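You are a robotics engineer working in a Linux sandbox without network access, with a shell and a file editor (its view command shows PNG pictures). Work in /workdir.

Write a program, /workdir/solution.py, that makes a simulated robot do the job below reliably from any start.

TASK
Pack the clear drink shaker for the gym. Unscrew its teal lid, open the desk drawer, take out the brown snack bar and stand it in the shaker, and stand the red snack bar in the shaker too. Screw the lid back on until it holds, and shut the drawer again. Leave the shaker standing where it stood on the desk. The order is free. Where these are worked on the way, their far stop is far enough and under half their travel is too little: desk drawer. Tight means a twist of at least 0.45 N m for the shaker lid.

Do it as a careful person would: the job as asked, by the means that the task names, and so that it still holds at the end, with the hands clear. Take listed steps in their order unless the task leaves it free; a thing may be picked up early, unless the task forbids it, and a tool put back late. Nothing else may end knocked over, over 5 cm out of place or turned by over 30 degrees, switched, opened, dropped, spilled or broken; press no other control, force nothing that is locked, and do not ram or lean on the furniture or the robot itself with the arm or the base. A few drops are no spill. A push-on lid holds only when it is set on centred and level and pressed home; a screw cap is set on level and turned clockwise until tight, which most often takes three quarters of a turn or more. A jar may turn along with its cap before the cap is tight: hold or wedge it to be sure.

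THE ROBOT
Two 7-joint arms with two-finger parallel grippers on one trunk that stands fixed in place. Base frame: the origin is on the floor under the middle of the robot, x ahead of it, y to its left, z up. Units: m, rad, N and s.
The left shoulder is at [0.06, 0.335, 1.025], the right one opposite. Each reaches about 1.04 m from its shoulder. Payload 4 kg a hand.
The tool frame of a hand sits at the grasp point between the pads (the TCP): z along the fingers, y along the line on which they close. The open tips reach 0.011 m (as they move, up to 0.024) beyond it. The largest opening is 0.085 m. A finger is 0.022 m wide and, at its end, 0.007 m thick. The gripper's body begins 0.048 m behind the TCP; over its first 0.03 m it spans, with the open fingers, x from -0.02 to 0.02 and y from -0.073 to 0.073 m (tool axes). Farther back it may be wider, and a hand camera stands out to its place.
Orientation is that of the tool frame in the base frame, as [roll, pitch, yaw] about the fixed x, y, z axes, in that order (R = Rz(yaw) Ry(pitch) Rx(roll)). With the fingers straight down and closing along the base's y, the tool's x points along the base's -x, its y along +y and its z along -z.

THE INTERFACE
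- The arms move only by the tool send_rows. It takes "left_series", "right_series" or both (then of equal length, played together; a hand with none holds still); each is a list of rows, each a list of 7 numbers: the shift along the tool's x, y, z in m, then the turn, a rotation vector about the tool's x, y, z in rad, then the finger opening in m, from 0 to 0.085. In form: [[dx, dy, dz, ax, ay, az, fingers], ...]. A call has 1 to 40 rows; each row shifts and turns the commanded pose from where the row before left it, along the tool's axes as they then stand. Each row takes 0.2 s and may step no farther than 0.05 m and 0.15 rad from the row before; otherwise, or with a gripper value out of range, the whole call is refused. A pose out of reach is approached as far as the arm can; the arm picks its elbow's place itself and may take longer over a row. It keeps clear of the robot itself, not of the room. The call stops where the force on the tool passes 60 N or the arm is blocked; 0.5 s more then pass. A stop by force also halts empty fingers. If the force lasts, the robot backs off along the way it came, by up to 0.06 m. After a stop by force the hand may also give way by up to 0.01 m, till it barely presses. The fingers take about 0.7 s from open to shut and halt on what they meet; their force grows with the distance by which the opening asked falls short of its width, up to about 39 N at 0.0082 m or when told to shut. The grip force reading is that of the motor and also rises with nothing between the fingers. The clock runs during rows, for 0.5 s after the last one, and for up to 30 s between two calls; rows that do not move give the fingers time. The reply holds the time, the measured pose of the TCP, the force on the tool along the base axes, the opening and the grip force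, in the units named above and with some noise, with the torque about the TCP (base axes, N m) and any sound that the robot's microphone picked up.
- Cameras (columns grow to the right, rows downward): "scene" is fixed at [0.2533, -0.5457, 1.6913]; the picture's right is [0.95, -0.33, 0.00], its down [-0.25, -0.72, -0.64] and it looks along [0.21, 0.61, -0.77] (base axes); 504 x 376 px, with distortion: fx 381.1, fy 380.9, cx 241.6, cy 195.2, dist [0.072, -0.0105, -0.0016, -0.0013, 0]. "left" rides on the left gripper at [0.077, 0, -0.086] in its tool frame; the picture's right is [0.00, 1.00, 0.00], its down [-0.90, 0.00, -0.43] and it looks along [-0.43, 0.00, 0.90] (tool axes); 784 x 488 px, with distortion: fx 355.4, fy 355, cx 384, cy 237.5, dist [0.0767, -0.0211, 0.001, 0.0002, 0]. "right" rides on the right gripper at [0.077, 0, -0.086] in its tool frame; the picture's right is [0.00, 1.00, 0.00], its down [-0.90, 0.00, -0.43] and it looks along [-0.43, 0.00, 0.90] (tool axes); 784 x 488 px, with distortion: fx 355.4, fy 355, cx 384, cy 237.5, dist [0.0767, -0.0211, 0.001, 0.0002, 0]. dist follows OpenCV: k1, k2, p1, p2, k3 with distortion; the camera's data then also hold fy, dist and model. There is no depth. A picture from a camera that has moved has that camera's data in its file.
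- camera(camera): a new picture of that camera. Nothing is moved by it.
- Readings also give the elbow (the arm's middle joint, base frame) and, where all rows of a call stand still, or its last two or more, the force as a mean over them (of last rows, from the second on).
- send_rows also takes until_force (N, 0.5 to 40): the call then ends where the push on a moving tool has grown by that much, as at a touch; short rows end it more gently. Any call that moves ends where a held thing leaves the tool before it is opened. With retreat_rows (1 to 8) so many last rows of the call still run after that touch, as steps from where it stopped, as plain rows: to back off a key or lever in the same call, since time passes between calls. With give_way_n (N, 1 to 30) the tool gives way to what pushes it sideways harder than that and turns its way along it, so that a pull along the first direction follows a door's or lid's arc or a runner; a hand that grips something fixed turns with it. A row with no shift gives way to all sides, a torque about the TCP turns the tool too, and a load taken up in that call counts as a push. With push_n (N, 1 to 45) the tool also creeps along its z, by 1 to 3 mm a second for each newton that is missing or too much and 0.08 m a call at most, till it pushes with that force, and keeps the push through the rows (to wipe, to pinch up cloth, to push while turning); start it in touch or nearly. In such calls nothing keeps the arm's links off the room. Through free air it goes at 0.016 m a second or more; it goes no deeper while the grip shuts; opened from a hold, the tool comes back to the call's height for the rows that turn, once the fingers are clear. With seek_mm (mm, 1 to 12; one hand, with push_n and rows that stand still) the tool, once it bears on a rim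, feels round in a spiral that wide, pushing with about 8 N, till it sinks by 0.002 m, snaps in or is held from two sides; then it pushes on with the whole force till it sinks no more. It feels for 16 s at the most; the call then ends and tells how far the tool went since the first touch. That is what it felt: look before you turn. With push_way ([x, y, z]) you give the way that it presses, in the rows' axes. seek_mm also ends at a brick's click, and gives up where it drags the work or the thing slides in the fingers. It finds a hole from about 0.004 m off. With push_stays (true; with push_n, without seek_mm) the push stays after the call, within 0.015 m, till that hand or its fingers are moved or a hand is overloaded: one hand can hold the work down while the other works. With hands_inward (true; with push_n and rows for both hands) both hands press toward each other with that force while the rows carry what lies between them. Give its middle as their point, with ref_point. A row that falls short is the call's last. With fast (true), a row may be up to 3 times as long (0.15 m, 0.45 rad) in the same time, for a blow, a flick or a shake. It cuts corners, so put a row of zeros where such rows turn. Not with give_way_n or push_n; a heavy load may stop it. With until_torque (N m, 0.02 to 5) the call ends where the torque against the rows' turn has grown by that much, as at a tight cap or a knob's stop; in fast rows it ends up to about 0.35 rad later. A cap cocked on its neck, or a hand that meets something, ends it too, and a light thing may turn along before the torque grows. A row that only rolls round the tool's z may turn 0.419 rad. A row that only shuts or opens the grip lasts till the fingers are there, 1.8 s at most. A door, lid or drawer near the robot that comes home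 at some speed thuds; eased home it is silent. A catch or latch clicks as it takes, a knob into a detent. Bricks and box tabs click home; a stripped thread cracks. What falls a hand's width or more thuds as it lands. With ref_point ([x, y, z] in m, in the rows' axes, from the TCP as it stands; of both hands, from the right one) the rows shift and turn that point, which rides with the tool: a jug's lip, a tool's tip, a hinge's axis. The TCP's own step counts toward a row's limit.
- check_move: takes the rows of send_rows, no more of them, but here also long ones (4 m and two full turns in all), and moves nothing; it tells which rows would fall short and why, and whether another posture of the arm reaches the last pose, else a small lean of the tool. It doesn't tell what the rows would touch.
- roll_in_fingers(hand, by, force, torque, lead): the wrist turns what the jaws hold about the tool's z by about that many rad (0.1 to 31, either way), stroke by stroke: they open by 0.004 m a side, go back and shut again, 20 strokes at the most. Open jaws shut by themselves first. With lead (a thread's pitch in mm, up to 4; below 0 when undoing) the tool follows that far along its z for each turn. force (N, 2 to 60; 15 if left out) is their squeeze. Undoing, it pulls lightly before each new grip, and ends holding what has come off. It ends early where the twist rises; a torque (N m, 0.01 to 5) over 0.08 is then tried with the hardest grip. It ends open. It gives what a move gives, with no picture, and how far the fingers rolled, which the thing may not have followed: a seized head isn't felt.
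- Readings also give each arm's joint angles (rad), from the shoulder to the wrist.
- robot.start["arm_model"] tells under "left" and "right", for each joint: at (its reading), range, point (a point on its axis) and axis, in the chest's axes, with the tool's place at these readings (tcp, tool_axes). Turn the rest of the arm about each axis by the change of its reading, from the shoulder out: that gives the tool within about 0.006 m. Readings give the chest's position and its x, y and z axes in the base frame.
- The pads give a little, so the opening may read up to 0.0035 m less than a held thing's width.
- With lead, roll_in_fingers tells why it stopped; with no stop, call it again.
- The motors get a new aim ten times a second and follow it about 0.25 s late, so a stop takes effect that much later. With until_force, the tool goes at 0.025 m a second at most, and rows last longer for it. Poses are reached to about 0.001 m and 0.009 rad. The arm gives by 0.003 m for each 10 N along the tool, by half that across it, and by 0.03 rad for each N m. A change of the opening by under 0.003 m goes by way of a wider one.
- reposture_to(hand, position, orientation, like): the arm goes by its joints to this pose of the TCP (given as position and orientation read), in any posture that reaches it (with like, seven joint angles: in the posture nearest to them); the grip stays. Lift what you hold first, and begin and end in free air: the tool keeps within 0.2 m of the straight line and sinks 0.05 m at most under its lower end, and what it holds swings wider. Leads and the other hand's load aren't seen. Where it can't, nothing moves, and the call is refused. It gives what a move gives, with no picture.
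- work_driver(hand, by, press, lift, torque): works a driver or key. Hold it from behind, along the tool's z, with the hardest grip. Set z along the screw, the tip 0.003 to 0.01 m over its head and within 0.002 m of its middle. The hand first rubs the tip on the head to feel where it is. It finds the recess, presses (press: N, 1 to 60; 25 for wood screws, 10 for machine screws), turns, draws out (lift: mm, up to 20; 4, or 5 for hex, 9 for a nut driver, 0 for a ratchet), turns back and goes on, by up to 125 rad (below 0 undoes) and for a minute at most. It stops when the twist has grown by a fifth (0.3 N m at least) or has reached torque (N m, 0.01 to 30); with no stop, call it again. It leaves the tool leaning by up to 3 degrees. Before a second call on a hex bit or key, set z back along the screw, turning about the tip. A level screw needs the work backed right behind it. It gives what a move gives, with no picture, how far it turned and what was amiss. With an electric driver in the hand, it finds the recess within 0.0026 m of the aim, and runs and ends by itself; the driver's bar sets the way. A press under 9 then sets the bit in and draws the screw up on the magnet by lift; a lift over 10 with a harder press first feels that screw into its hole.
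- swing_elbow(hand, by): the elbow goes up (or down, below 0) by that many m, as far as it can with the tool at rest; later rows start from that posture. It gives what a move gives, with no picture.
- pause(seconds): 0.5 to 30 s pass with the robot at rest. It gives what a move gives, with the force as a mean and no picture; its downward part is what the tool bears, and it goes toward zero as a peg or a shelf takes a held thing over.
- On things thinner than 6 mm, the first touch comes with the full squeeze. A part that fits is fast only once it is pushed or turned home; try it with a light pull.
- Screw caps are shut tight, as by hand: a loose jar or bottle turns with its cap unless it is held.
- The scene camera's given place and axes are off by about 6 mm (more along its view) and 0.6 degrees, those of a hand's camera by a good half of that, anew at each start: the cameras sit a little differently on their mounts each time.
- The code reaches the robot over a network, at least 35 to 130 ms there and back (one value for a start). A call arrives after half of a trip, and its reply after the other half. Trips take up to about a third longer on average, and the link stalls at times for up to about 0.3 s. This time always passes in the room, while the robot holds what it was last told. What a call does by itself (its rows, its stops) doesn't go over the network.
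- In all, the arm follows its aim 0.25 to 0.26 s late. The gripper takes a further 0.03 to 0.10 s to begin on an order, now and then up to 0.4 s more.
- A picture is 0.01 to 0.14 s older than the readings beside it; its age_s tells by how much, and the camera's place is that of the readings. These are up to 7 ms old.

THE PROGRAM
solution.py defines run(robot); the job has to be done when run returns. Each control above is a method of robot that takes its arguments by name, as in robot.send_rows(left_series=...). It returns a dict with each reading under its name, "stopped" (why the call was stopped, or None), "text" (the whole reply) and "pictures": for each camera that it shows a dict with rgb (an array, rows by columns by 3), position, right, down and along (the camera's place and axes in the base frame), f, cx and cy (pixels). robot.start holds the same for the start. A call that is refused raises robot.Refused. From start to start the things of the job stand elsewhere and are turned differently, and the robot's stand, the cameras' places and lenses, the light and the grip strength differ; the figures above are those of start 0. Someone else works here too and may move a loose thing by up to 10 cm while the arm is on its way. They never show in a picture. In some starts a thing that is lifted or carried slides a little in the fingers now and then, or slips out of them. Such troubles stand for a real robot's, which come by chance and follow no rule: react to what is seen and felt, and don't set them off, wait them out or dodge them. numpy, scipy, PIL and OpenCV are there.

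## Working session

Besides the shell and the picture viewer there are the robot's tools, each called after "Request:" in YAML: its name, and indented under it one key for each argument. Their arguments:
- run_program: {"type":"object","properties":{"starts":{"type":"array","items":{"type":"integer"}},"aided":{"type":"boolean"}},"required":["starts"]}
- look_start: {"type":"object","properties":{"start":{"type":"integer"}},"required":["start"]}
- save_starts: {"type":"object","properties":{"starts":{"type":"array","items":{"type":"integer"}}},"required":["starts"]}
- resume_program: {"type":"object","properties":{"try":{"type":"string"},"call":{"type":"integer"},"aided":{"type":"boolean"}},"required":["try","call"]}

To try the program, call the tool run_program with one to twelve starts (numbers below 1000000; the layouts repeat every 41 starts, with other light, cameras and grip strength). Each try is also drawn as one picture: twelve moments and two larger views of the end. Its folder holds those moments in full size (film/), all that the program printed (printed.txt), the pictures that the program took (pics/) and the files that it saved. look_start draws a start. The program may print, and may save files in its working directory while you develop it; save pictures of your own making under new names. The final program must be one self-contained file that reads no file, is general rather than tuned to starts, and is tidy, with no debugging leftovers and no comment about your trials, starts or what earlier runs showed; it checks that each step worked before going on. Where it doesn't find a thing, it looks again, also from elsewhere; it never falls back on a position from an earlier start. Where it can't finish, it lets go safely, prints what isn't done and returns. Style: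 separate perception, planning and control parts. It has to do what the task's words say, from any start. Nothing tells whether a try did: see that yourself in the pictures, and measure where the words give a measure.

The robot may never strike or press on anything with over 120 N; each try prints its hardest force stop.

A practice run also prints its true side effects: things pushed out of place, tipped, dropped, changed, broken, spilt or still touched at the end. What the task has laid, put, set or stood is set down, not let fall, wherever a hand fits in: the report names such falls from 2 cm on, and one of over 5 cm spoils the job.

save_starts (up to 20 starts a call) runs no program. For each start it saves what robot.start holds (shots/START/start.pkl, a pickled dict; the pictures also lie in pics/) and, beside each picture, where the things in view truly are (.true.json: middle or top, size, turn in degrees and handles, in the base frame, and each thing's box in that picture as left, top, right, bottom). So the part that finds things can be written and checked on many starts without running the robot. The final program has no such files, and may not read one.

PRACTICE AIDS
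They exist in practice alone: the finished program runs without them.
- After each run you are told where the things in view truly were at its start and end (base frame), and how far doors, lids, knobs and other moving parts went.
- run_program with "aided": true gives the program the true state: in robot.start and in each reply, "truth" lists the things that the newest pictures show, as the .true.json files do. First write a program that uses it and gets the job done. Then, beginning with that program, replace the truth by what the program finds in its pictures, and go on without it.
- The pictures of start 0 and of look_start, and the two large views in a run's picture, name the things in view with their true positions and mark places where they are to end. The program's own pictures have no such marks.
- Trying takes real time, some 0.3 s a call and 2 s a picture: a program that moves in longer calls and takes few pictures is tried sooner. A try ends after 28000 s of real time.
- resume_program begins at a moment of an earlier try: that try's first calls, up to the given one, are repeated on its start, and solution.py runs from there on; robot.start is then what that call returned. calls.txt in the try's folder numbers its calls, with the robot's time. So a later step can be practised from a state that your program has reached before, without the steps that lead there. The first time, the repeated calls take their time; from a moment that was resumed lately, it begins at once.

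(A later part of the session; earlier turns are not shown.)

```bash
cd /workdir && cat src/b_see.py | head -520
```

```text
# ================================================================ perception

def sample(image, pixels):
    spots = pixels.astype(np.float32).reshape(-1, pixels.shape[-2], 2)
    parts = [cv2.remap(image, spots[i:i + 30000], None, cv2.INTER_LINEAR) for i in range(0, len(spots), 30000)]
    return np.concatenate(parts).reshape(pixels.shape[:-1] + image.shape[2:])


def disc(size):
    return cv2.getStructuringElement(cv2.MORPH_ELLIPSE, (int(size) | 1,) * 2)


class View:
    """A picture, its camera, and the part of it that the robot does not hide."""

    def __init__(self, picture, correction=np.eye(4)):
        self.rgb = cv2.GaussianBlur(picture["rgb"].astype(np.float32), (0, 0), 0.7)
        self.place = carry(correction, picture["position"])
        self.axes = np.array([picture[name] for name in ("right", "down", "along")]) @ correction[:3, :3].T
        self.focal = np.array([picture["f"], picture.get("fy", picture["f"])])
        self.centre = np.array([picture["cx"], picture["cy"]])
        self.lens = picture.get("dist", np.zeros(5))
        self.clear = np.ones(self.rgb.shape[:2], np.float32)

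    def project(self, points):
        local = (points - self.place) @ self.axes.T
        x, y = np.moveaxis(local[..., :2] / np.maximum(local[..., 2:], 1e-4), -1, 0)
        k1, k2, p1, p2, k3 = self.lens
        r = np.minimum(x * x + y * y, 2.0)
        gain = 1 + r * (k1 + r * (k2 + r * k3)) + 2 * (p1 * y.clip(-2, 2) + p2 * x.clip(-2, 2))
        return np.clip(np.stack([x * gain + p2 * r, y * gain + p1 * r], -1), -30, 30) * self.focal + self.centre

    def hide(self, points):
        """Leave out what lies behind a convex body."""
        points = points[(points - self.place) @ self.axes[2] > 0.01]
        if len(points) > 2:
            cv2.fillConvexPoly(self.clear, cv2.convexHull(self.project(points).round().astype(np.int32)), 0.0)

    def hide_balls(self, balls):
        for *centre, radius in balls:
            self.hide(centre + 1.05 * radius * unit(lattice((1, 1, 1), 1)[1:]))


class Plan:
    """A view redrawn on a rectangle in the level plane of a frame, as if seen from above."""

    def __init__(self, view, frame, low, high, pitch):
        self.frame, self.low, self.pitch = frame, np.array(low), pitch
        self.eye = carry(inverse(frame), view.place)
        x, y = np.meshgrid(*(np.arange(a, b, pitch) for a, b in zip(low, high)))
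        self.spots = np.dstack([x, y, np.zeros_like(x)])
        pixels = view.project(carry(frame, self.spots))
        self.rgb, self.clear = sample(view.rgb, pixels), np.float32(sample(view.clear, pixels) > 0.99)

    def project(self, points):
        ray = carry(inverse(self.frame), points) - self.eye
        return ((self.eye - ray * self.eye[2] / np.minimum(ray[..., 2:], -1e-3))[..., :2] - self.low) / self.pitch

    def crossings(self, height):
        """Where the lines of sight to the spots pass a height above the floor."""
        share = min(1.0, (height - self.frame[2, 3]) / self.eye[2])
        return np.moveaxis(self.spots + share * (self.eye - self.spots), -1, 0)[:2]

    def covered(self, body):
        """The part of the plan that a convex body covers."""
        hull = cv2.convexHull(self.project(body).round().astype(np.int32))
        return cv2.fillConvexPoly(np.zeros_like(self.clear), hull, 1.0)


def nudged(frame, moves):
    """The frame after each of some moves (a shift and a turn, in its own axes)."""
    steps = np.tile(np.eye(4), (len(moves), 1, 1))
    steps[:, :3, :3], steps[:, :3, 3] = turn(moves[:, 3:]), moves[:, :3]
    return frame @ steps


def lattice(steps, counts):
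    """All moves of up to so many steps either way along each axis whose step is not zero; the first is no move."""
    counts = np.broadcast_to(counts, len(steps)) * np.not_equal(steps, 0)
    return np.array(list(itertools.product(*(sorted(range(-n, n + 1), key=abs) for n in counts)))) * np.array(steps)


def settle(frame, score, steps, counts=2):
    """Move a frame to where a score is highest: over a lattice of moves first, and on by ever smaller steps."""
    moves = lattice(steps, counts)
    for size in (1, 0.5, 0.5, 0.25, 0.25, 0.125):
        trials = nudged(frame, moves)
        frame = trials[score(trials).argmax()]
        moves = size * lattice(steps, 1)
    return frame


def carry_all(frames, points):
    return points @ np.swapaxes(frames[:, :3, :3], 1, 2) + frames[:, None, :3, 3]


class Edges:
    """Spots along straight edges of a thing, each with its outward direction in one view."""

    def __init__(self, view, frame, starts, ends, spacing=5.0):
        def pixels(points):
            return view.project(carry(frame, points))

        counts = np.clip(np.linalg.norm(pixels(ends) - pixels(starts), axis=1) / spacing, 1, 40).astype(int)
        runs = np.repeat(ends - starts, counts, axis=0)
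        shares = np.concatenate([(np.arange(count) + 0.5) / count for count in counts])
        self.points = np.repeat(starts, counts, axis=0) + runs * shares[:, None]
        self.normals = unit(pixels(self.points + 0.01 * runs) - pixels(self.points) + 1e-9)[:, ::-1] * [-1, 1]
        self.view = view

    @classmethod
    def around(cls, view, frame, corners):
        """The edges of a level polygon whose corners run anticlockwise."""
        return cls(view, frame, corners, np.roll(corners, -1, axis=0))

    @classmethod
    def silhouette(cls, view, frame, body):
        """The outline of a convex body."""
        pixels = view.project(carry(frame, body)).astype(np.float32)
        return cls.around(view, frame, body[cv2.convexHull(pixels, clockwise=True, returnPoints=False)[:, 0]])

    def contrast(self, image, frames, reach, ways=None):
        """For each frame and spot, how much higher the image is just inside than just outside; nan where hidden."""
        pixels, ways = self.view.project(carry_all(frames, self.points)), self.normals if ways is None else ways
        inner, outer = pixels - reach * ways, pixels + reach * ways
        step = sample(image, inner) - sample(image, outer)
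        if image.ndim == 3:
            step = np.linalg.norm(step, axis=-1)
        return np.where(sample(self.view.clear, inner) * sample(self.view.clear, outer) > 0.99, step, np.nan)

    def match(self, image, reach, scale):
        """A score for frames: how many of the spots show a contrast of about this scale."""
        return lambda frames: np.nansum(np.tanh(self.contrast(image, frames, reach).clip(0) / scale), axis=1)

    def facing(self, ways):
        """For each spot and each of some directions in the view, how far the spot belongs to that side."""
        return np.clip(self.normals @ unit(ways).T, 0, None) ** 8

    def strict_match(self, image, reach, scale, sides, weights):
        """A score from 0 to 1, for which an edge must run the right way and each side of the thing must show."""
        shares, ways = sides / (sides.sum(0) + 1e-9), (self.normals, self.normals[:, ::-1] * [-1, 1])

        def score(frames):
            across, along = (self.contrast(image, frames, reach, way) for way in ways)
            shown = np.nan_to_num(np.tanh((across - np.abs(along)).clip(0) / scale), nan=0.3) @ shares
            return np.exp(np.average(np.log(shown + 0.1), axis=1, weights=weights)) - 0.1
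        return score


def box(x, y, z):
    return np.array(list(itertools.product(x, y, z)))


def finger_bodies(width):
    """Convex bodies, in the tool frame, that cover the fingers and the palm."""
    inner, tip = width / 2 - 0.001, tip_reach(width) + 0.001
    pad = box((-0.012, 0.012), (inner, inner + 0.011), (tip - 0.04, tip))
    heel = box((-0.014, 0.016), (inner, inner + 0.021), (tip - 0.036,))
    back = np.vstack([heel, box((-0.008, 0.008), (inner + 0.016,), (tip - 0.006,))])
    link = np.vstack([heel, box((-0.02, 0.02), (0.008, 0.058 + 0.2 * width), (-0.06,))])
    palm = box((-0.02, 0.034), (0, 0.03), (-0.07, -0.058))
    return [body * [1, side, 1] for side in (1, -1) for body in (pad, back, link, palm)]


# Straight edges of a fully open finger's pad, in the tool frame: start and end of each.
PAD_EDGES = np.array([
    [(0.011, 0.0442, -0.026), (0.011, 0.0442, 0.006)], [(0.011, 0.0493, -0.026), (0.011, 0.0493, 0.006)],
    [(0.011, 0.0445, -0.0264), (0.011, 0.049, -0.0264)], [(0.011, 0.0435, 0.0079), (0.011, 0.0485, 0.0079)],
    [(-0.011, 0.0427, -0.02), (-0.011, 0.0427, 0.005)], [(-0.006, 0.0425, 0.0108), (0.007, 0.0425, 0.0108)]])


class Eye:
    """A hand's camera, which learns how it sits on its mount from the finger pads in its pictures."""

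    def __init__(self):
        self.correction, self.match = np.eye(4), 0.45

    def calibrate(self, picture, tool):
        view, ahead = View(picture), spin(y=CAMERA_PITCH)
        pads = carry(inverse(ahead), np.vstack([PAD_EDGES, PAD_EDGES * [1, -1, 1]]))
        edges = Edges(view, tool @ ahead, pads[:, 0], pads[:, 1], spacing=3.0)
        seen = settle(tool @ ahead, edges.match(view.rgb, 2.5, 60), (0.0013, 0.0012, 0.002, 0, 0, 0), 7)
        match = edges.match(view.rgb, 1.3, 60)
        seen = settle(seen, match, (0.0004, 0.0004, 0.0007, 0, 0, 0.004), 3)
        share = match(seen[None])[0] / len(edges.points)
        if share > self.match:
            self.correction, self.match = ahead @ inverse(seen) @ tool, share

    def view(self, picture, tool, width):
        if width > WIDE - 0.001 and self.match < 0.8:
            self.calibrate(picture, tool)
        view = View(picture, tool @ self.correction @ inverse(tool))
        for body in finger_bodies(width):
            view.hide(carry(tool, body))
        return view


# ---------------------------------------------------------------- the desk

def woodiness(rgb):
    return rgb[..., 0] - rgb[..., 1]


def squared_up(views, desk):
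    """The desk's frame, turned to fit the lines of its front edge, which is a little slanted."""
    turns, sharpness = deg(np.arange(-4, 4.01, 0.1)), []
    for yaw in turns:
        edge = shifted(desk @ pose([DESK_EDGE, -0.04, 0]) @ spin(z=yaw), DESK_TOP * UP)
        plans = [Plan(view, edge, (-0.07, -0.4), (0.03, 0.4), 0.002) for view in views]
        steps = [np.tanh(np.diff(np.log(plan.rgb[..., 0] + 10)) / 0.15) * plan.clear[:, 1:] * plan.clear[:, :-1]
                 for plan in plans]
        sharpness.append(sum(np.sum(step.mean(0) ** 2) for step in steps))
    return desk @ spin(z=turns[np.argmax(sharpness)] - FRONT_SLANT)


def find_desk(views):
    """The desk's frame, from the outline of its red wooden top and of the laptop on it, or None."""
    pitch, half = 0.01, 90
    plans = [Plan(view, pose(DESK_TOP * UP), (-0.1, -1.5), (2.0, 1.8), pitch) for view in views]
    seen = sum(plan.clear for plan in plans)
    wood = sum(woodiness(plan.rgb) * plan.clear for plan in plans) / np.maximum(seen, 1)
    vote = np.float32(np.tanh(6 * (wood / max(1.0, np.percentile(wood[seen > 0], 97)) - 0.62)) * (seen > 0))
    options = []
    for yaw in deg(np.arange(-75, 76, 3)):
        top, laptop = (cv2.fillPoly(np.zeros((2 * half + 1,) * 2, np.float32),
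                                    [(carry(spin(z=yaw), corners)[:, :2] / pitch + half).round().astype(np.int32)], 1.0)
                       for corners in (DESK_OUTLINE, LAPTOP))
        pattern = 2 * (top - 2 * laptop * top) - cv2.dilate(top, disc(0.16 / pitch))
        score = cv2.filter2D(vote, -1, pattern / top.sum(), borderType=cv2.BORDER_CONSTANT)
        options.append((score.max(), pose(plans[0].spots.reshape(-1, 3)[score.argmax()]) @ spin(z=yaw)))
    score, desk = max(options, key=lambda option: option[0])
    for reach, step, count, turning in ((4.0, 0.012, 4, 1.5), (2.0, 0.004, 4, 0.0)):
        matches = [Edges.around(view, desk, corners).match(cv2.morphologyEx(image, cv2.MORPH_OPEN, disc(13)), reach, 50)
                   for view in views for corners, image in ((DESK_OUTLINE, woodiness(view.rgb)), (LAPTOP, view.rgb[..., 2]))]
        desk = settle(desk, lambda frames: sum(match(frames) for match in matches),
                      (step, step, 0, 0, 0, turning * step), count)
        if turning:
            desk = squared_up(views, desk)
    LOG["desk"] = score
    return desk if score > 0.55 else None


# ---------------------------------------------------------------- the shaker and its lid

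LID_BODY = np.vstack([ring(LID_RADIUS, z) for z in (0.0, LID_HEIGHT)])
CAPPED_BODY = np.vstack([ring(RING_RADIUS, RING_HEIGHT - RING_THICK / 2), ring(LID_RADIUS, LID_TOP)])


def tealness(rgb):
    """0 on wood, a half on white or grey, 1 on the lid's teal."""
    red, green = rgb[..., 0], rgb[..., 1]
    return np.clip(0.5 + 2 * (green - red) / (green + red + 20), 0, 1)


def dark_tealness(rgb):
    return tealness(rgb) + 1 - rgb[..., 0] / 255


def near_arc(radius, z, spread=70, count=7):
    """Points on the side of a circle that faces -x."""
    return np.array([-radius * level(angle) + z * UP for angle in deg(np.linspace(-spread, spread, count))])


def facing_frames(view, desk, height, near):
    """Frames at a height all over the desk, or around a place on it, with x pointing away from the camera."""
    middle = (0.1, -0.05) if near is None else carry(inverse(desk), near[:3, 3])[:2]
    half = (0.27, 0.65) if near is None else (0.14, 0.14)
    x, y = np.meshgrid(*(np.arange(m - h, m + h, 0.005 if near is None else 0.003) for m, h in zip(middle, half)))
    places = carry(desk, np.column_stack([x.ravel(), y.ravel(), np.full(x.size, height)]))
    away = places - view.place
    moves = np.column_stack([places, np.zeros((x.size, 2)), np.arctan2(away[:, 1], away[:, 0])])
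    return nudged(np.eye(4), moves[np.hypot(away[:, 0], away[:, 1]) > 0.02])


def values_at(view, image, frames, points):
    return sample(image * view.clear, view.project(carry_all(frames, points)))


def teal_share(view, frames, points):
    """1 where the points are teal on the whole, less where they are as red as the wood."""
    return np.clip(5 * values_at(view, cv2.dilate(tealness(view.rgb), disc(3)), frames, points).mean(1) - 1.1, 0, 1)


def lid_likeness(view, frames):
    """How well a dark teal band, with nothing like it beside or below, stands on each frame; the top may glare."""
    tone = np.clip(2 * dark_tealness(view.rgb) - 1.6, 0, 1)
    ribs = np.vstack([near_arc(LID_RADIUS, z, 72) for z in (0.004, 0.012)])
    band, top, beside, below = (values_at(view, tone, frames, points).mean(1) for points in (
        ribs, ring(0.03, LID_HEIGHT, 8), np.vstack([near_arc(LID_RADIUS + 0.007, z, 80, 2) for z in (0.004, 0.012)]),
        near_arc(LID_RADIUS + 0.006, -0.01, 40)))
    return (0.85 * band + 0.15 * top - 0.6 * beside - 0.4 * below) * teal_share(view, frames, ribs)


def line_likeness(view, frames, margin, spread):
    """How well a thin teal line runs along the near side of a ring on each frame."""
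    tone = cv2.dilate(dark_tealness(view.rgb), disc(3))
    on, above, below = (values_at(view, tone, frames, near_arc(RING_RADIUS - 0.8 * z, z, spread, 9))
                        for z in (0, margin, -margin))
    line = np.tanh((on - np.maximum(above, below)).clip(0) / 0.3).mean(1)
    return line * teal_share(view, frames, near_arc(RING_RADIUS, 0, spread))


def ring_likeness(view, frames):
    """How well such a line runs on each frame and also ends where the ring does."""
    tone = cv2.dilate(dark_tealness(view.rgb), disc(3))
    on, *beyond = (values_at(view, tone, frames, near_arc(RING_RADIUS + out, z, 72, 2))
                   for out, z in ((0, 0), (0.005, 0), (0.005, 0.001), (0.005, -0.001)))
    ends = np.tanh((on - np.max(beyond, axis=0)).clip(0) / 0.3).mean(1)
    return line_likeness(view, frames, 0.005, 72) * (0.6 + 0.4 * ends)


def likeliest(views, likeness, desk, height, near):
    """The highest likeness, and the view and the frame that have it."""
    options = []
    for view in views:
        frames = facing_frames(view, desk, height, near)
        if near is not None:
            frames = np.concatenate([frames @ pose(z * UP) for z in (0, 0.0015, -0.0015)])
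        scores = likeness(view, frames)
        options.append((scores.max(), view, frames[scores.argmax()]))
    return max(options, key=lambda option: option[0])


def body_match(view, frame, reach, body):
    """A score for frames near this one: how well a teal body's outline shows, at its sides and its foot above all."""
    right, down = np.diff(view.project(carry(frame, body[0, 2] * UP + [(0, 0.01, 0), (0, 0, 0), (0, 0, -0.01)])), axis=0)
    edges = Edges.silhouette(view, frame, body)
    sides = edges.facing(np.array([right, -right, down, -down]) + 1e-9)
    return edges.strict_match(dark_tealness(view.rgb), reach, 0.4, sides, (1, 1, 1, 0.3))


def ring_match(view, frame, reach, height):
    """The same for the ring at a height over the frame: its dark lower edge, its ends and the clear wall below them."""
    distance = max(0.052, np.linalg.norm(carry(inverse(frame), view.place)[:2]))

    def visible_arc(radius, z, count):
        return near_arc(radius, z, np.degrees(np.arccos(radius / distance)), count)

    def flanks(radius, low, high, spacing, scale):
        edges = Edges(view, frame, visible_arc(radius, low, 2), visible_arc(radius, high, 2), spacing)
        return edges.strict_match(view.rgb, reach, scale, np.eye(2)[np.int32(edges.points[:, 1] > 0)], np.ones(2))

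    edge, shoulder = height - RING_THICK / 2, height - RING_HEIGHT + SHAKER_SHOULDER
    arc = visible_arc(RING_RADIUS, edge, 16)
    foot = Edges(view, frame, arc[:-1], arc[1:], spacing=4.0)
    zones = np.digitize(foot.points[:, 1] / arc[0, 1], (-0.8, -0.45, 0.45, 0.8))
    foot = foot.strict_match(dark_tealness(view.rgb), reach, 0.4, np.eye(5)[zones], np.ones(5))
    ends = flanks(RING_RADIUS, edge + 0.3 * RING_THICK, edge + 1.1 * RING_THICK, 1.0, 50)
    wall = flanks(SHAKER_RADIUS, shoulder - min(0.1, 0.25 * distance), shoulder, 5.0, 25)
    return lambda frames: foot(frames) * (0.3 + 0.25 * ends(frames) + 0.45 * wall(frames))


def fit_outline(view, frame, matcher, shape, steps, counts):
    """Fit an outline to a view; gives the frame and the match."""
    frame = settle(frame, matcher(view, frame, 1.8, shape), steps, counts)
    match = matcher(view, frame, 1.4, shape)
    frame = settle(frame, match, np.multiply(steps, 0.5), 1)
    return frame, match(frame[None])[0]


def find_shaker(views, desk, capped, near=None):
    """The frame of the shaker standing on the desk, from its teal lid or the teal ring round its neck, or None."""
    likeness, height = (lid_likeness, LID_TOP - LID_HEIGHT) if capped else (ring_likeness, RING_HEIGHT)
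    score, view, frame = likeliest(views, likeness, desk, DESK_TOP + height, near)
    close = np.linalg.norm(frame[:3, 3] - view.place) < 0.35
    steps = (0.002, 0.0008, 0.0006, 0, 0, 0) if close else (0.003, 0.002, 0, 0, 0, 0)
    frame[2, 3] = DESK_TOP
    frame, match = fit_outline(view, frame, *((body_match, CAPPED_BODY) if capped else (ring_match, RING_HEIGHT)),
                               steps, (12, 6, 6, 0, 0, 0))
    LOG["shaker"] = score, match, frame[2, 3] - DESK_TOP
    return pose([*frame[:2, 3], DESK_TOP]) if score > 0.3 and match > 0.25 and score + match > 0.8 else None


def shaker_in_fingers(view, guess, held):
    """The frame of the shaker between the fingers of the hand that took the view (or None), and whether it is capped.

    Standing, it may be a little off along the desk; held, it may have slid along its axis or swung between the pads.
    """
    waist, height = guess @ pose(SHAKER_WAIST * UP), RING_HEIGHT - SHAKER_WAIST
    facing = spin(z=heading(-carry(inverse(waist), view.place)))
    steps = np.array([0.0007, 0.0007, 0.0004, 0, 0.01 * held, 0])
    moves = lattice(steps, (0, 5, 100, 0, 17, 0) if held else (24, 9, 8, 0, 0, 0))
    trials = nudged(waist @ facing @ pose(-0.02 * held * UP), moves)
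    line = line_likeness(view, trials @ pose(height * UP), 0.002, 45)
    likely = trials[np.argsort(-line)[:4000]][:np.sum(line >= 0.8 * line.max())]
    waist = likely[ring_match(view, likely[0], 2.5, height)(likely).argmax()]
    waist, match = fit_outline(view, waist, ring_match, height, 0.5 * steps, (5, 3, 3, 0, 3, 0))
    band = values_at(view, dark_tealness(view.rgb), waist[None], near_arc(LID_RADIUS, height + 0.0075, 60))
    LOG["held"] = line.max(), match
    frame = waist @ inverse(facing) @ pose(-SHAKER_WAIST * UP)
    return frame if line.max() > 0.6 and match > 0.2 else None, bool(np.median(band) > 1.15)


def find_lid(views, desk, near=None):
    """The frame of the lid lying on the desk, or None."""
    score, view, frame = likeliest(views, lid_likeness, desk, DESK_TOP, near)
    frame, match = fit_outline(view, frame, body_match, LID_BODY, (0.001, 0.001, 0, 0, 0, 0), 9)
    LOG["lid"] = score, match
    return pose(frame[:3, 3]) if score > 0.4 and match > 0.3 else None


# ---------------------------------------------------------------- the bars

BAR_BODY = np.vstack([box((-0.0625, 0.0625), (-0.016, 0.016), (0,)),
                      box((-0.043, 0.043), (-0.017, 0.017), (-0.007, 0.007)),
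                      box((-0.04, 0.04), (-0.012, 0.012), (-0.0105, 0.0105))])
BAR_FACE = box((-0.04, 0.04), (-0.011, 0.011), (0.0105,))


def hue(rgb):
    """0 for red, 1 for yellow; white glare leaves it as it is."""
    return np.clip((rgb[..., 1] - rgb[..., 2]) / (np.maximum(rgb[..., 0] - rgb[..., 2], 0) + 8), 0, 0.6)


def red_relief(plan):
    """From 0 on the wood to 1 on the red wrapper, its lettering wiped out."""
    hues = hue(plan.rgb)
    wood = min(0.33, np.median(hues[plan.clear > 0]))
    red = np.clip(1.4 - 1.5 * hues / wood, 0, 1) * np.clip(woodiness(plan.rgb) / 30 - 1, 0, 1)
    return cv2.morphologyEx(red, cv2.MORPH_CLOSE, disc(0.01 / plan.pitch)) * plan.clear


def brown_relief(plan):
    """By how much each spot is duller than the desk's wood around it, or darker and redder than the drawer's."""
    if plan.frame[2, 3] > DESK_TOP:
        tone = 4 * (plan.rgb[..., 1] + 5) / (plan.rgb[..., 0] + 10)
    else:
        tone = -np.log(plan.rgb[..., 1] + 10) - 2 * hue(plan.rgb)
    tone = cv2.morphologyEx(tone, cv2.MORPH_CLOSE, disc(0.007 / plan.pitch))
    coarse = cv2.blur(np.where(plan.clear > 0, tone, tone.max()), (3, 3))[::3, ::3]
    ground = cv2.morphologyEx(coarse, cv2.MORPH_OPEN, disc(0.03 / plan.pitch))
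    return (tone - cv2.resize(ground, None, fx=3, fy=3)[:len(tone), :tone.shape[1]]).clip(0) * plan.clear


def lettering(plan):
    """High on small light marks."""
    return cv2.morphologyEx(np.log(plan.rgb[..., 1] + 10), cv2.MORPH_TOPHAT, disc(0.012 / plan.pitch)) * plan.clear


def surface_plan(view, room, surface, near):
    """The desk's top or the drawer's floor, or the part around a place, with all left out that hides it."""
    front = DRAWER_FRONT + DRAWER_WALL - room.pulled
    low, high = ((-0.17, -0.7), (0.43, 0.6)) if surface == DESK_TOP else ((front, -DRAWER_HALF), (0.05, DRAWER_HALF))
    if near is not None:
        middle = carry(inverse(room.desk), near[:3, 3])[:2]
        low, high = middle - 0.2, middle + 0.2
    plan = Plan(view, shifted(room.desk, (surface + BAR_THICK / 2) * UP), low, high, 0.0015)
    if surface == DESK_TOP:
        lamp = np.vstack([ring(0.12, z) + [*LAMP, 0] for z in (DESK_TOP, DESK_TOP + 0.02)])
        plan.clear *= plan.covered(carry(room.desk, DESK_OUTLINE * [0.96, 0.99, 1])) * (1 - plan.covered(carry(room.desk, lamp)))
        plan.clear *= 1 - cv2.dilate(plan.covered(carry(room.desk, LAPTOP)), disc(0.03 / plan.pitch))
        for name in room.things.keys() & {"shaker", "lid"}:
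            plan.clear *= 1 - plan.covered((room.things[name][:, None, :3] + room.things[name][:, None, 3:] * 1.1
                                            * unit(lattice((1, 1, 1), 1)[1:])).reshape(-1, 3))
    else:
        for height in (surface + BAR_THICK / 2, DRAWER_RIM):
            x, y = plan.crossings(height)
            plan.clear *= (x > front + 0.003) & (np.abs(y) < DRAWER_HALF - 0.003) & (x < DRAWER_BACK - room.pulled)
        for height in (DESK_LIP[1] + 0.002, DESK_TOP):
            plan.clear *= plan.crossings(height)[0] < DESK_LIP[0] - 0.002
    return plan


def bar_candidates(plan, evidence):
    """The few frames at which a patch of a bar's size stands out most from the surface around it."""
    evidence, pitch, half = cv2.blur(evidence, (3, 3))[::2, ::2], 2 * plan.pitch, 32
    x, y = np.meshgrid(*[pitch * np.arange(-half, half + 1)] * 2)
    yaws, scores = deg(np.arange(0, 180, 10)), []
    for yaw in yaws:
        along, across = np.abs(x * np.cos(yaw) + y * np.sin(yaw)), np.abs(y * np.cos(yaw) - x * np.sin(yaw))
        inside = (along < 0.056) & (across < 0.016)
        beside = (along < 0.056) & (across > 0.026) & (across < 0.042)
        beyond = (along > 0.07) & (along < 0.09) & (across < 0.02)
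        pattern = inside / inside.sum() - 0.5 * beside / beside.sum() - 0.5 * beyond / beyond.sum()
        scores.append(cv2.filter2D(evidence, -1, np.float32(pattern), borderType=cv2.BORDER_CONSTANT))
    best, turned = np.max(scores, axis=0), np.argmax(scores, axis=0)
    for _ in range(3):
        row, column = np.unravel_index(best.argmax(), best.shape)
        if best[row, column] > 0.15:
            yield best[row, column], plan.frame @ pose(plan.spots[2 * row, 2 * column]) @ spin(z=yaws[turned[row, column]])
        cv2.circle(best, (int(column), int(row)), int(0.05 / pitch), 0.0, -1)


def fit_bar(plan, relief, frame, near):
    """Fit a bar's outline to a plan, leaning a little toward where it was; gives the frame and the match."""
    def familiar(frames):
        return 0.0 if near is None else 0.06 * np.exp(-np.sum((frames[:, :2, 3] - near[:2, 3]) ** 2, axis=1) / 0.012 ** 2)

    for reach, step, count in ((2.5, 0.002, 6), (1.3, 0.001, 2)):
        along, across = (inverse(plan.frame) @ frame)[:2, :2].T
        edges = Edges.silhouette(plan, frame, BAR_BODY)
        sides = edges.facing([across, -across, along, -along])
        match = edges.strict_match(relief, reach, 0.15 * reach, sides, (1, 1, 0.4, 0.4))
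        frame = settle(frame, lambda frames: match(frames) + familiar(frames), (1.5 * step, step, 0, 0, 0, 15 * step), count)
    return frame, match(frame[None])[0]


def find_bar(views, room, name, surface, near=None, lenient=False):
    """The frame of the red or the brown bar lying on a surface, or None; its x keeps close to that of near."""
    red = name == "red bar"
    options = []
    for view in views:
        plan = surface_plan(view, room, surface, near)
        if plan.clear.sum() * plan.pitch ** 2 < 0.01:
            continue
        relief, letters = (red_relief if red else brown_relief)(plan), lettering(plan)
        evidence = 0.6 * np.tanh(relief / 0.5) + 0.5 * np.tanh(cv2.blur(letters, (5, 5)) / 0.15)
        for likeness, frame in bar_candidates(plan, evidence):
            frame, match = fit_bar(plan, relief, frame, near)
            face, whole = (plan.covered(carry(frame, body)) * plan.clear > 0 for body in (BAR_FACE, 0.8 * BAR_BODY))
            if face.sum() > 100 and all(gap(frame, decoy)[0] > 0.03 for decoy in room.decoys):
                options.append((2 * likeness + match + 3 * min(letters[face].mean(), 0.2), frame, likeness, np.percentile(hue(plan.rgb[whole]), 30)))
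    LOG["bar"] = options
    options = [option for option in options if (option[3] < 0.2) == red]
    score, frame = max(options, key=lambda option: option[0], default=(0, None))[:2]
    if score < (1.2 if red else 2.0) - 0.4 * lenient:
        return None
    return frame @ spin(z=np.pi) if near is not None and frame[:3, 0] @ near[:3, 0] < 0 else frame
```

```bash
cd /workdir && sed -n 520,542p src/b_see.py; cat src/c_plan.py
```

```text
def find_clutter(views, room, bar):
    """Points on the thin dark things that lie in the drawer beside the bar."""
    points = []
    for view in views:
        plan = surface_plan(view, room, DRAWER_FLOOR, None)
        size = disc(0.02 / plan.pitch)
        thin = cv2.morphologyEx(np.log(plan.rgb[..., 0] * plan.clear + 10), cv2.MORPH_BLACKHAT, size) > 0.3
        other = plan.clear * thin * (1 - cv2.dilate(plan.covered(carry(bar, BAR_BODY)), size))
        points.append(carry(plan.frame, plan.spots[::4, ::4][cv2.blur(other, (4, 4))[::4, ::4] > 0.5]))
    return np.vstack(points)


def bar_in_fingers(view, tool, bar):
    """The frame of a bar that is held by its fin and may have swung between the pads, or None."""
    pads = tool @ pose([0, 0, tip_reach(0) - BAR_FIN / 2])
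    edges = Edges.silhouette(view, pads, carry(inverse(pads) @ bar, BAR_BODY * [0.87, 0.97, 1]))
    match = edges.strict_match(view.rgb, 2.5, 40, edges.facing([(1, 0), (-1, 0), (0, -1)]), (1, 1, 2))
    swung = settle(pads, match, (0, 0, 0, 0.008, 0.012, 0), (0, 0, 0, 4, 28, 0))
    LOG["fin"] = match(swung[None])[0], *turn_of(pads[:3, :3].T @ swung[:3, :3])[:2]
    return swung @ inverse(pads) @ bar if match(swung[None])[0] > 0.35 else None
LOG = {}

# ================================================================ planning

class Chain:
    """Kinematics of one arm, for many postures at once."""

    def __init__(self, model, chest):
        self.limits = np.array(model["range"])
        self.zero = np.array(model["at"])
        self.points = np.array(model["point"]) + chest
        self.axes = unit(model["axis"])
        self.cross = np.array([np.cross(np.eye(3), axis) for axis in self.axes])
        self.tool = pose(np.array(model["tcp"]) + chest, turn(turn_of(np.array(model["tool_axes"]).T)))
        tool, points, axes = (a[0] for a in self.frames(np.zeros((1, 7))))
        self.signs = np.sign(axes[np.arange(7), [2, 1, 2, 1, 2, 1, 2]])
        self.upright = tool[:3, :3]
        self.shoulder = np.array([*points[0, :2], points[1, 2]])
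        self.upper, self.fore, self.hand = np.diff([*points[[1, 3, 5], 2], tool[2, 3]])

    def frames(self, q):
        """Tool frames, joint points and joint axes."""
        n = len(q)
        rot, shift = np.tile(np.eye(3), (n, 1, 1)), np.zeros((n, 3))
        points, axes = np.empty((n, 7, 3)), np.empty((n, 7, 3))
        for i, k in enumerate(self.cross):
            points[:, i] = rot @ self.points[i] + shift
            axes[:, i] = rot @ self.axes[i]
            angle = (q[:, i] - self.zero[i])[:, None, None]
            rot = rot @ (np.eye(3) + np.sin(angle) * k + (1 - np.cos(angle)) * (k @ k))
            shift = points[:, i] - rot @ self.points[i]
        tool = np.tile(np.eye(4), (n, 1, 1))
        tool[:, :3, :3], tool[:, :3, 3] = rot, shift
        return tool @ self.tool, points, axes

    def track(self, goals, q, rounds=3):
        """The nearest postures that reach the goals, and which of them do."""
        for i in range(rounds + 1):
            tool, points, axes = self.frames(q)
            twist = np.cross(tool[:, :3, :3], goals[:, :3, :3], axis=1).sum(2) / 2
            error = np.hstack([goals[:, :3, 3] - tool[:, :3, 3], 0.3 * twist])
            if i == rounds:
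                return q, np.linalg.norm(error, axis=1) < 0.002
            rows = np.concatenate([np.cross(axes, tool[:, None, :3, 3] - points), 0.3 * axes], axis=2)
            normal = np.swapaxes(rows, 1, 2) @ rows + 1e-4 * np.eye(6)
            step = (rows @ np.linalg.solve(normal, error[..., None]))[..., 0]
            step /= np.maximum(1.0, np.abs(step).max(1, keepdims=True) / 0.3)
            q = np.clip(q + step, self.limits[:, 0], self.limits[:, 1])

    def postures(self, goals, swivels=(0.0, 0.5, -0.5, 1.0, -1.0)):
        """Postures with the elbow on the upper side for each goal, and the goal's index for each posture."""
        line = goals[:, :3, 3] - self.hand * goals[:, :3, 2] - self.shoulder
        span = np.linalg.norm(line, axis=1)
        index = np.flatnonzero((span < self.upper + self.fore - 0.004) & (span > 0.25))
        if not len(index):
            return np.empty((0, 7)), index
        swivel = np.tile(swivels, len(index))[:, None]
        index = np.repeat(index, len(swivels))
        line, span = line[index], span[index, None]
        along = line / span
        side = unit(np.cross(UP, along) + 1e-9)
        out = np.cos(swivel) * np.cross(along, side) + np.sin(swivel) * side
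        part = (span ** 2 + self.upper ** 2 - self.fore ** 2) / (2 * span)
        elbow = part * along + np.sqrt(self.upper ** 2 - part ** 2) * out
        a, b = unit(elbow), unit(line - elbow)
        hinge = unit(np.cross(a, b))
        inner = np.stack([np.cross(hinge, a), hinge, a], axis=2)
        outer = np.stack([np.cross(hinge, b), hinge, b], axis=1) @ goals[index, :3, :3] @ self.upright.T
        bend = np.arccos((a * b).sum(1))
        q = np.vstack([np.column_stack([self._zyz(inner, s), bend, self._zyz(outer, t)])
                       for s in (1, -1) for t in (1, -1)]) * self.signs
        index = np.tile(index, 4)
        keep = (self.slack(q) > 0.05).all(1)
        q, reached = self.track(goals[index[keep]], q[keep], 4)
        return q[reached], index[keep][reached]

    @staticmethod
    def _zyz(m, sign):
        return np.column_stack([np.arctan2(sign * m[:, 1, 2], sign * m[:, 0, 2]),
                                sign * np.arccos(np.clip(m[:, 2, 2], -1, 1)),
                                np.arctan2(sign * m[:, 2, 1], -sign * m[:, 2, 0])])

    def slack(self, q):
        return np.minimum(q - self.limits[:, 0], self.limits[:, 1] - q)

    def strain(self, q):
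        """Grows near the joints' ends and near a straight elbow or wrist."""
        near_end = np.clip(1 - self.slack(q) / [0.6, 0.4, 0.6, 0.5, 0.6, 0.4, 0.6], 0, None)
        return 3 * (near_end ** 2).sum(1) + 0.6 * np.clip(1 - np.abs(q[:, 5]) / 0.35, 0, None)


# Balls (x, y, z, radius) that cover the hand, in the tool frame.
HAND_BALLS = np.array([
    [0, 0.016, -0.07, 0.026], [0, -0.016, -0.07, 0.026], [0, 0.048, -0.065, 0.026], [0, -0.048, -0.065, 0.026],
    [0, 0, -0.115, 0.042], [0, 0, -0.16, 0.046], [0, 0, -0.21, 0.046], [0, 0, -0.26, 0.046], [0, 0, -0.31, 0.055],
    [0.083, 0, -0.102, 0.028], [0.062, 0.022, -0.17, 0.034], [0.062, -0.022, -0.17, 0.034], [-0.05, 0, -0.11, 0.022]])


def finger_balls(opening):
    return np.array([[0, side * (opening / 2 + out), z, radius] for side in (1, -1)
                     for out, z, radius in ((0.003, 0.004, 0.010), (0.012, -0.028, 0.016))])


def shaker_balls():
    return np.array([[0, 0, z, SHAKER_RADIUS] for z in (0.035, 0.068, 0.102, 0.135)])


def lid_balls():
    return np.column_stack([ring(0.027, LID_HEIGHT / 2, 6), np.full(6, 0.012)])


def bar_balls():
    return np.array([[x, 0, 0, 0.015] for x in np.linspace(-0.048, 0.048, 5)])


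def placed(frame, balls):
    return np.column_stack([carry(frame, balls[:, :3]), balls[:, 3]])


def arm_balls(chain, q, extra):
    """Centres (postures by balls by 3) and radii of the balls that cover an arm with its fingers and load."""
    tool, points, _ = chain.frames(q)
    own = np.vstack([HAND_BALLS, extra])
    centres = [np.einsum("nij,kj->nki", tool[:, :3, :3], own[:, :3]) + tool[:, None, :3, 3]]
    for first, second, shares in ((1, 3, (0.42, 0.56, 0.7, 0.85, 1.0)), (3, 5, (0.2, 0.4, 0.6, 0.8))):
        centres.append(np.stack([points[:, first] + s * (points[:, second] - points[:, first]) for s in shares], 1))
    return np.concatenate(centres, 1), np.concatenate([own[:, 3], np.full(9, 0.052)])


def box_distance(points, low, high):
    beyond = np.maximum(np.subtract(low, points), np.subtract(points, high))
    return np.linalg.norm(np.maximum(beyond, 0), axis=-1) + np.minimum(beyond.max(-1), 0)


def post_distance(points, middle, radius, bottom, top):
    radial = np.linalg.norm(points[..., :2] - middle, axis=-1)
    return box_distance(np.stack([radial, points[..., 2]], -1), (-9, bottom), (radius, top))


class Room:
    """What the arms keep clear of: the robot's stand, the desk with all on it, and the drawer."""

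    def __init__(self):
        self.desk = None
        self.pulled = 0.0
        self.things = {}
        self.decoys = []
        self.clutter = np.empty((0, 3))
        self.surveyed = False

    def distance(self, points, ignore=()):
        found = [box_distance(points, *PLATE),
                 post_distance(points, (-0.05, 0), 0.04, 0, 2.0), post_distance(points, (0, 0), 0.1, 0, 0.7),
                 post_distance(points, (0.06, 0.33), 0.055, 0.7, 1.07), post_distance(points, (0.06, -0.33), 0.055, 0.7, 1.07),
                 points[..., 0] + 0.22, 0.92 - np.abs(points[..., 1])]
        if self.desk is None:
            found.append(points[..., 2] - 1.0)
        else:
            p = carry(inverse(self.desk), points)
            front = DRAWER_FRONT - (0.0 if "drawer" in ignore else self.pulled)
            outer, top = DRAWER_HALF + DRAWER_WALL, DESK_TOP if self.surveyed else DESK_TOP + LID_TOP
            case = np.minimum(box_distance(p, (DRAWER_FRONT, -0.6, 0), (0.45, 0.5, 0.75)),
                              box_distance(p, (front, -outer, 0.62), (0, outer, DRAWER_RIM)))
            hollow = box_distance(p, (front + DRAWER_WALL, -DRAWER_HALF, DRAWER_FLOOR), (0.1, DRAWER_HALF, 2))
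            found += [np.maximum(case, -hollow),
                      box_distance(p, (DESK_EDGE - 0.004, -0.73, DESK_LIP[1]), (0.45, 0.62, top)),
                      box_distance(p, (DESK_LIP[0], -0.73, DESK_LIP[1]), (0.45, 0.62, 0.745)),
                      box_distance(p, (0.21, -0.34, 0.75), (0.45, 0.05, 0.81)), 0.40 - p[..., 0],
                      post_distance(p, LAMP, 0.13, 0.75, 1.2), post_distance(p, LAMP, 0.24, 1.17, 1.55)]
        for name, balls in self.things.items():
            if name not in ignore:
                found.append(ball_distance(points, balls))
        return np.min(found, axis=0)

    def crowding(self, points):
        """From 0 to 1: how near the nearest of some points comes to the small things in the drawer."""
        apart = np.linalg.norm(np.reshape(points, (-1, 1, 3)) - self.clutter, axis=2).min(initial=1.0)
        return max(0.0, 1 - apart / 0.018)


def ball_distance(points, balls):
    square = (points ** 2).sum(-1)[..., None] + (balls[:, :3] ** 2).sum(-1) - 2 * points @ balls[:, :3].T
    return (np.sqrt(np.maximum(square, 0)) - balls[:, 3]).min(-1)


# Joint moves keep the fingers from pointing up by more than this.
FINGER_RISE = 0.04


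class Planner:
    """Finds postures and paths for one arm in the room."""

    def __init__(self, chain, room):
        self.chain, self.room = chain, room
        self.random = np.random.default_rng(0)

    def clearance(self, q, extra, other=None, ignore=()):
        centres, radii = arm_balls(self.chain, q, extra)
        distance = self.room.distance(centres, ignore)
        if other is not None:
            distance = np.minimum(distance, ball_distance(centres, other))
        return (distance - radii).min(1)

    def follow(self, routes, q, extra, other=None, ignore=(), margin=0.004):
        """Cost (infinite where it fails) and end posture of following straight legs through each route's poses."""
        q, worst = q.copy(), np.zeros(len(q))
        alive = np.arange(len(q))
        for leg in range(max(1, routes.shape[1] - 1)):
            a, b = routes[:, leg], routes[:, min(leg + 1, routes.shape[1] - 1)]
            if not len(alive):
                break
            length = np.linalg.norm((b - a)[alive, :3, 3], axis=1).max()
            angle = np.linalg.norm(turn_of(np.swapaxes(a[alive, :3, :3], 1, 2) @ b[alive, :3, :3]), axis=1).max()
            count = int(np.ceil(max(length / 0.035, angle / 0.2)))
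            for share in np.linspace(0, 1, count + 1)[min(leg, 1):]:
                if not len(alive):
                    break
                q[alive], reached = self.chain.track(blend(a[alive], b[alive], share), q[alive])
                free = self.clearance(q[alive], extra, other, ignore)
                cost = self.chain.strain(q[alive]) + 1.5 * np.clip(1 - free / 0.04, 0, None) ** 2
                worst[alive] = np.maximum(worst[alive], cost)
                alive = alive[reached & (free > margin) & (self.chain.slack(q[alive]) > 0.08).all(1)]
        cost = np.full(len(q), np.inf)
        cost[alive] = worst[alive]
        return cost, q

    def rank(self, routes, prices, near, extra, other=None, ignore=(), margin=0.004):
        """For each route the cost, first posture and last posture of the best way to follow it."""
        routes = np.asarray(routes)
        q, index = self.chain.postures(routes[:, 0])
        q, index = (values[routes[index, 0, 2, 2] < FINGER_RISE] for values in (q, index))
        best = np.full(len(routes), np.inf)
        first, last = np.zeros((len(routes), 7)), np.zeros((len(routes), 7))
        if len(q):
            cost, end = self.follow(routes[index], q, extra, other, ignore, margin)
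            _, points, _ = self.chain.frames(q)
            cost += np.asarray(prices)[index] + 0.05 * np.abs(q - near).sum(1) + 1.5 * (1.45 - points[:, 3, 2])
            for k in np.argsort(-cost):
                best[index[k]], first[index[k]], last[index[k]] = cost[k], q[k], end[k]
        return best, first, last

    def transit(self, start, goal, extra, other, ignore=()):
        """Postures to pass through, by joint moves, from start to goal; None where no clear way is found."""
        ends = np.array([start, goal])
        end_tools = self.chain.frames(ends)[0]
        end_tips = end_tools[:, :3, 3]
        end_room = self.clearance(ends, extra, other, ignore)

        def clear(a, b):
            """Which joint moves keep their distance; near the two ends less distance will do."""
            share = np.linspace(0, 1, 2 + int(np.abs(b - a).max() / 0.07))[1:, None]
            q = (a[:, None] * (1 - share) + b[:, None] * share).reshape(-1, 7)
            tools = self.chain.frames(q)[0]
            tips = tools[:, :3, 3]
            away = np.linalg.norm(tips[:, None] - end_tips, axis=2)
            wanted = np.minimum(0.04, (end_room - 0.003 + 0.15 * away).min(1))
            good = self.clearance(q, extra, other, ignore) > wanted
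            good &= tips[:, 2] > min(end_tips[:, 2].min(), 0.9) - 0.02
            good &= tools[:, 2, 2] < max(FINGER_RISE, end_tools[:, 2, 2].max() + 0.01)
            return good.reshape(len(a), -1).all(1)

        def nearest(nodes, q):
            return np.linalg.norm(q[:, None] - nodes, axis=2).argmin(1)

        if clear(ends[:1], ends[1:])[0]:
            return [goal]
        trees = [[[start]], [[goal]]]
        for attempt in range(50):
            grown, far = trees[attempt % 2], trees[1 - attempt % 2]
            nodes, far_nodes = (np.array([way[-1] for way in tree]) for tree in (grown, far))
            wish = start + self.random.random((40, 1)) * (goal - start)
            wish += (0.35 + 0.02 * attempt) * self.random.standard_normal((40, 7))
            wish = np.clip(wish, self.chain.limits[:, 0] + 0.15, self.chain.limits[:, 1] - 0.15)
            parent = nearest(nodes, wish)
            step = wish - nodes[parent]
            new = nodes[parent] + unit(step) * self.random.uniform(0.2, 0.8, (40, 1))
            good = clear(nodes[parent], new) & (self.chain.slack(new) > 0.1).all(1)
            if not good.any():
                continue
            ways = [grown[p] + [q] for p, q in zip(parent[good], new[good])]
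            grown += ways
            partner = nearest(far_nodes, new[good])
            joined = [way + far[p][::-1] for way, p, ok in zip(ways, partner, clear(new[good], far_nodes[partner])) if ok]
            if joined:
                way = np.array(min(joined, key=lambda w: np.linalg.norm(np.diff(w, axis=0), axis=1).sum()))
                way, kept = way[::-1] if attempt % 2 else way, []
                while len(way) > 1:
                    direct = clear(np.tile(way[0], (len(way) - 1, 1)), way[1:])
                    way = way[1 + np.flatnonzero(direct).max(initial=0):]
                    kept.append(way[0])
                return kept
        return None


def tip_reach(opening):
    """How far the fingertips stand beyond the TCP."""
    return 0.024 - 0.013 * (opening / WIDE) ** 2.2


def drawer_reach(desk):
    """How far the drawer can come out before its front meets the robot's plate."""
    outer = DRAWER_HALF + DRAWER_WALL
    for pulled in np.arange(0.0, DRAWER_TRAVEL + 0.001, 0.002):
        front = [(DRAWER_FRONT - pulled, y, 0.72) for y in np.linspace(-outer, outer, 80)]
        front += [HANDLE + (-pulled - 0.006, y, 0.04) for y in (-0.055, 0.055)]
        if box_distance(carry(desk, front), *PLATE).min() < 0.002:
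            return pulled
    return DRAWER_TRAVEL


def handle_routes(desk, pulled, goal):
    """Ways to take the drawer by its handle and slide it, with their prices."""
    routes, prices = [], []
    for tilt, lean, roll in itertools.product(deg([52, 60, 70, 80]), deg([0, 15, -15, 30, -30]), deg([90, -90])):
        grip = desk @ pose(HANDLE - [pulled, 0, 0], aim(0, tilt, roll)) @ spin(y=lean) @ pose([0, 0, -0.015])
        end = shifted(grip, (pulled - goal) * desk[:3, 0])
        routes.append([shifted(grip, -0.05 * desk[:3, 0]), grip, end, backed(end, 0.025)])
        prices.append(abs(lean) + abs(tilt - deg(70)))
    return routes, prices


def panel_routes(desk, pulled, goal):
    """Ways to take the drawer by the top of its front panel and slide it, with their prices."""
    routes, prices = [], []
    for side, lean, roll in itertools.product((-0.22, -0.1, 0.05, 0.2), deg([0, 25, -25, 45, -45]), deg([90, -90])):
        place = [DRAWER_FRONT + DRAWER_WALL / 2 - pulled, side, DRAWER_RIM]
        grip = desk @ pose(place, aim(0, 0, roll)) @ spin(y=lean)
        end = shifted(grip, (pulled - goal) * desk[:3, 0])
        routes.append([shifted(grip, 0.06 * UP), grip, end, shifted(end, 0.06 * UP)])
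        prices.append(abs(lean))
    return routes, prices


def viewpoints(target, azimuths, slopes, distances):
    """Tool poses from which the hand's camera looks down at a point."""
    camera = inverse(pose(CAMERA_PLACE) @ spin(y=CAMERA_PITCH))
    return [[backed(pose(target, aim(azimuth, np.pi / 2 - slope, roll)), distance) @ camera]
            for azimuth, slope, distance, roll in itertools.product(azimuths, slopes, distances, (0, np.pi))]


def over_desk(desk, point):
    """How far a point lies outside the desk's front edge."""
    return max(0.0, DESK_EDGE + 0.05 - carry(inverse(desk), point)[0])


def shaker_grip(shaker, azimuth):
    return pose(shaker[:3, 3] + SHAKER_WAIST * UP, aim(azimuth, deg(87))) @ pose([0, 0, -0.001])


def work_poses(side, tips):
    """Tool poses at which the hand on one side can hold the shaker for the other, its mouth tipped toward that one."""
    return [pose([x, y, 0.90], aim(-side * azimuth, deg(87))) @ spin(z=side * tip)
            for x, y, azimuth, tip in itertools.product((0.5, 0.58, 0.66, 0.74), (-0.14, 0, 0.14, 0.28),
                                                        deg([15, 40, 65]), tips)]


def lid_grip(lid, azimuth, tilt=0.0, roll=0.0):
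    """A grip across the lid, whose frame is at the middle of its lower edge."""
    axes = aim(azimuth, tilt, roll)
    height = 0.005 + tip_reach(2 * LID_RADIUS) * np.cos(tilt) + 0.011 * np.sin(tilt)
    return lid @ pose([0, 0, height] - 0.004 * np.sin(tilt) * level(azimuth), axes)


def bar_grip(bar, surface, tilt, along, roll, skew):
    """A grip across the width of a lying bar, whose x points to the end that stays free."""
    axes = aim(heading(bar[:3, 0]) + skew, tilt, roll)
    place = carry(bar, [along, 0, 0]) - 0.014 * axes[:, 2]
    place[2] = surface + 0.003 + tip_reach(BAR_WIDTH) * np.cos(tilt) + 0.011 * abs(np.sin(tilt))
    return pose(place, axes)


def bar_grips(room, bar, surface, skews, opening):
    """Grips across a lying bar: for each the bar's frame, the tool's pose and a price."""
    grips = []
    tips = box((-0.011, 0.011), (-opening / 2 - 0.004, -0.022, 0.022, opening / 2 + 0.004), (tip_reach(opening),))
    for end, tilt, along, roll, skew in itertools.product(
            (0, np.pi), deg([-15, 0, 15, 30, 42, 52, 60, 67]), (-0.012, -0.024, -0.034), (0, np.pi), deg(skews)):
        grip = bar_grip(bar @ spin(z=end), surface, tilt, along, roll, skew)
        price = 0.4 * abs(tilt) + 10 * abs(along + 0.026) + 3 * abs(skew) + 5 * room.crowding(carry(grip, tips))
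        grips.append((bar @ spin(z=end), grip, price))
    return grips


def fingertip_at(point, axes):
    """The tool pose at which the lowest edge of the shut fingertips is at a point."""
    return pose(point - tip_reach(0) * axes[:, 2] + 0.011 * np.sign(axes[2, 0].round(3)) * axes[:, 0], axes)


def drag_shifts(room, name, bar):
    """Shifts that bring a lying bar toward the desk's front or the drawer's open middle, the best first."""
    place = carry(inverse(room.desk), bar[:3, 3])
    goal = ((DRAWER_FRONT - room.pulled + DESK_LIP[0]) / 2, -0.1) if place[2] < DRAWER_RIM else (DESK_EDGE + 0.1, 0.0)
    onward = np.sign(goal[0] - place[0]) * room.desk[:3, 0]
    outline = carry(bar, box(np.linspace(-0.06, 0.06, 9), (-0.015, 0.015), (0,)))

    def prospect(shift):
        """How far the shifted bar is from the goal, and how crowded its further way."""
        distance = np.linalg.norm((goal - (place + shift @ room.desk[:3, :3])[:2]) * (1, 0.5))
        return distance + 0.04 * room.crowding([outline + shift + length * onward for length in (0.01, 0.03)])

    options = []
    for half, (angle, longest), share in itertools.product(
            (0, np.pi), ((0, 0.085), (25, 0.07), (-25, 0.07), (60, 0.055), (-60, 0.055), (90, 0.055)), (0.5, 1.0)):
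        shift = share * longest * level(heading(bar[:3, 0]) + half + deg(angle))
        swept = np.array([outline + part * shift for part in (0.4, 0.8, 1.15)])
        if prospect(shift) < prospect(0 * shift) - 0.003 and room.distance(swept[-1], (name,)).min() > 0.004:
            options.append((prospect(shift) + 0.08 * room.crowding(swept), shift))
    return [shift for _, shift in sorted(options, key=lambda option: option[0])]


def drag_routes(desk, bar, shift):
    """Ways to set the shut fingertips on a bar and draw it along, with their prices.

    They bear on the bar's far shoulder, since a bar drawn sideways by its middle rolls. A flat hand steepens as it
    comes out from under the desk, to clear the drawer's front.
    """
    routes, prices = [], []
    for along, slant, tilt, roll in itertools.product(
            (-0.038, 0.0, 0.038), deg([0, 25, -25, 50, -50]), deg([3, 25, 45, 55, 62, 66, 69, 72]), (0, np.pi)):
        point = carry(bar, [along, -0.014 * unit(shift) @ bar[:3, 1], 0]) + BAR_THICK / 2 * UP
        azimuth, steeper = heading(desk[:3, 0]) + slant, 2.5 * (tilt > deg(60)) * max(0.0, -shift @ desk[:3, 0])
        touch = fingertip_at(point, aim(azimuth, tilt, roll))
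        end = fingertip_at(point + shift, aim(azimuth, tilt - steeper, roll))
        above, after = shifted(touch, 0.004 * UP), shifted(end, 0.004 * UP)
        routes.append([shifted(backed(above, 0.1), 0.008 * UP), above, end, after, backed(after, 0.05)])
        prices.append(0.3 * abs(tilt - 0.6) + 0.3 * abs(slant) + 20 * abs(along - 0.025 * unit(shift) @ bar[:3, 0]))
    return routes, prices


def fin_grip(overlap):
    """In a bar's frame: the tool pointing at its free end, closing on its thickness, the tips so far over it."""
    return pose([BAR_LENGTH / 2 + tip_reach(0) - overlap, 0, 0], np.array([[0, 0, -1], [1, 0, 0], [0, -1, 0]]))


def slide_in(shaker, height, flip):
    """Tool poses that bring a bar held by its fin into the tipped shaker, its foot so high over the axis."""
    axis = shaker[:3, 2]
    upper = unit(UP - axis[2] * axis)
    reach = BAR_LENGTH - BAR_FIN + tip_reach(0)
    route = []
    for depth, foot, hand in ((-0.025, height, height), (0.06, height, height), (reach + 0.011, height - 0.006, 0.0)):
        tip = carry(shaker, [0, 0, SHAKER_RIM - depth]) + foot * upper
        z = unit(-reach * axis + (foot - hand) * upper)
        x = unit(np.cross(flip * upper, z))
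        route.append(pose(tip - reach * z, np.column_stack([x, np.cross(z, x), z])))
    return route
```

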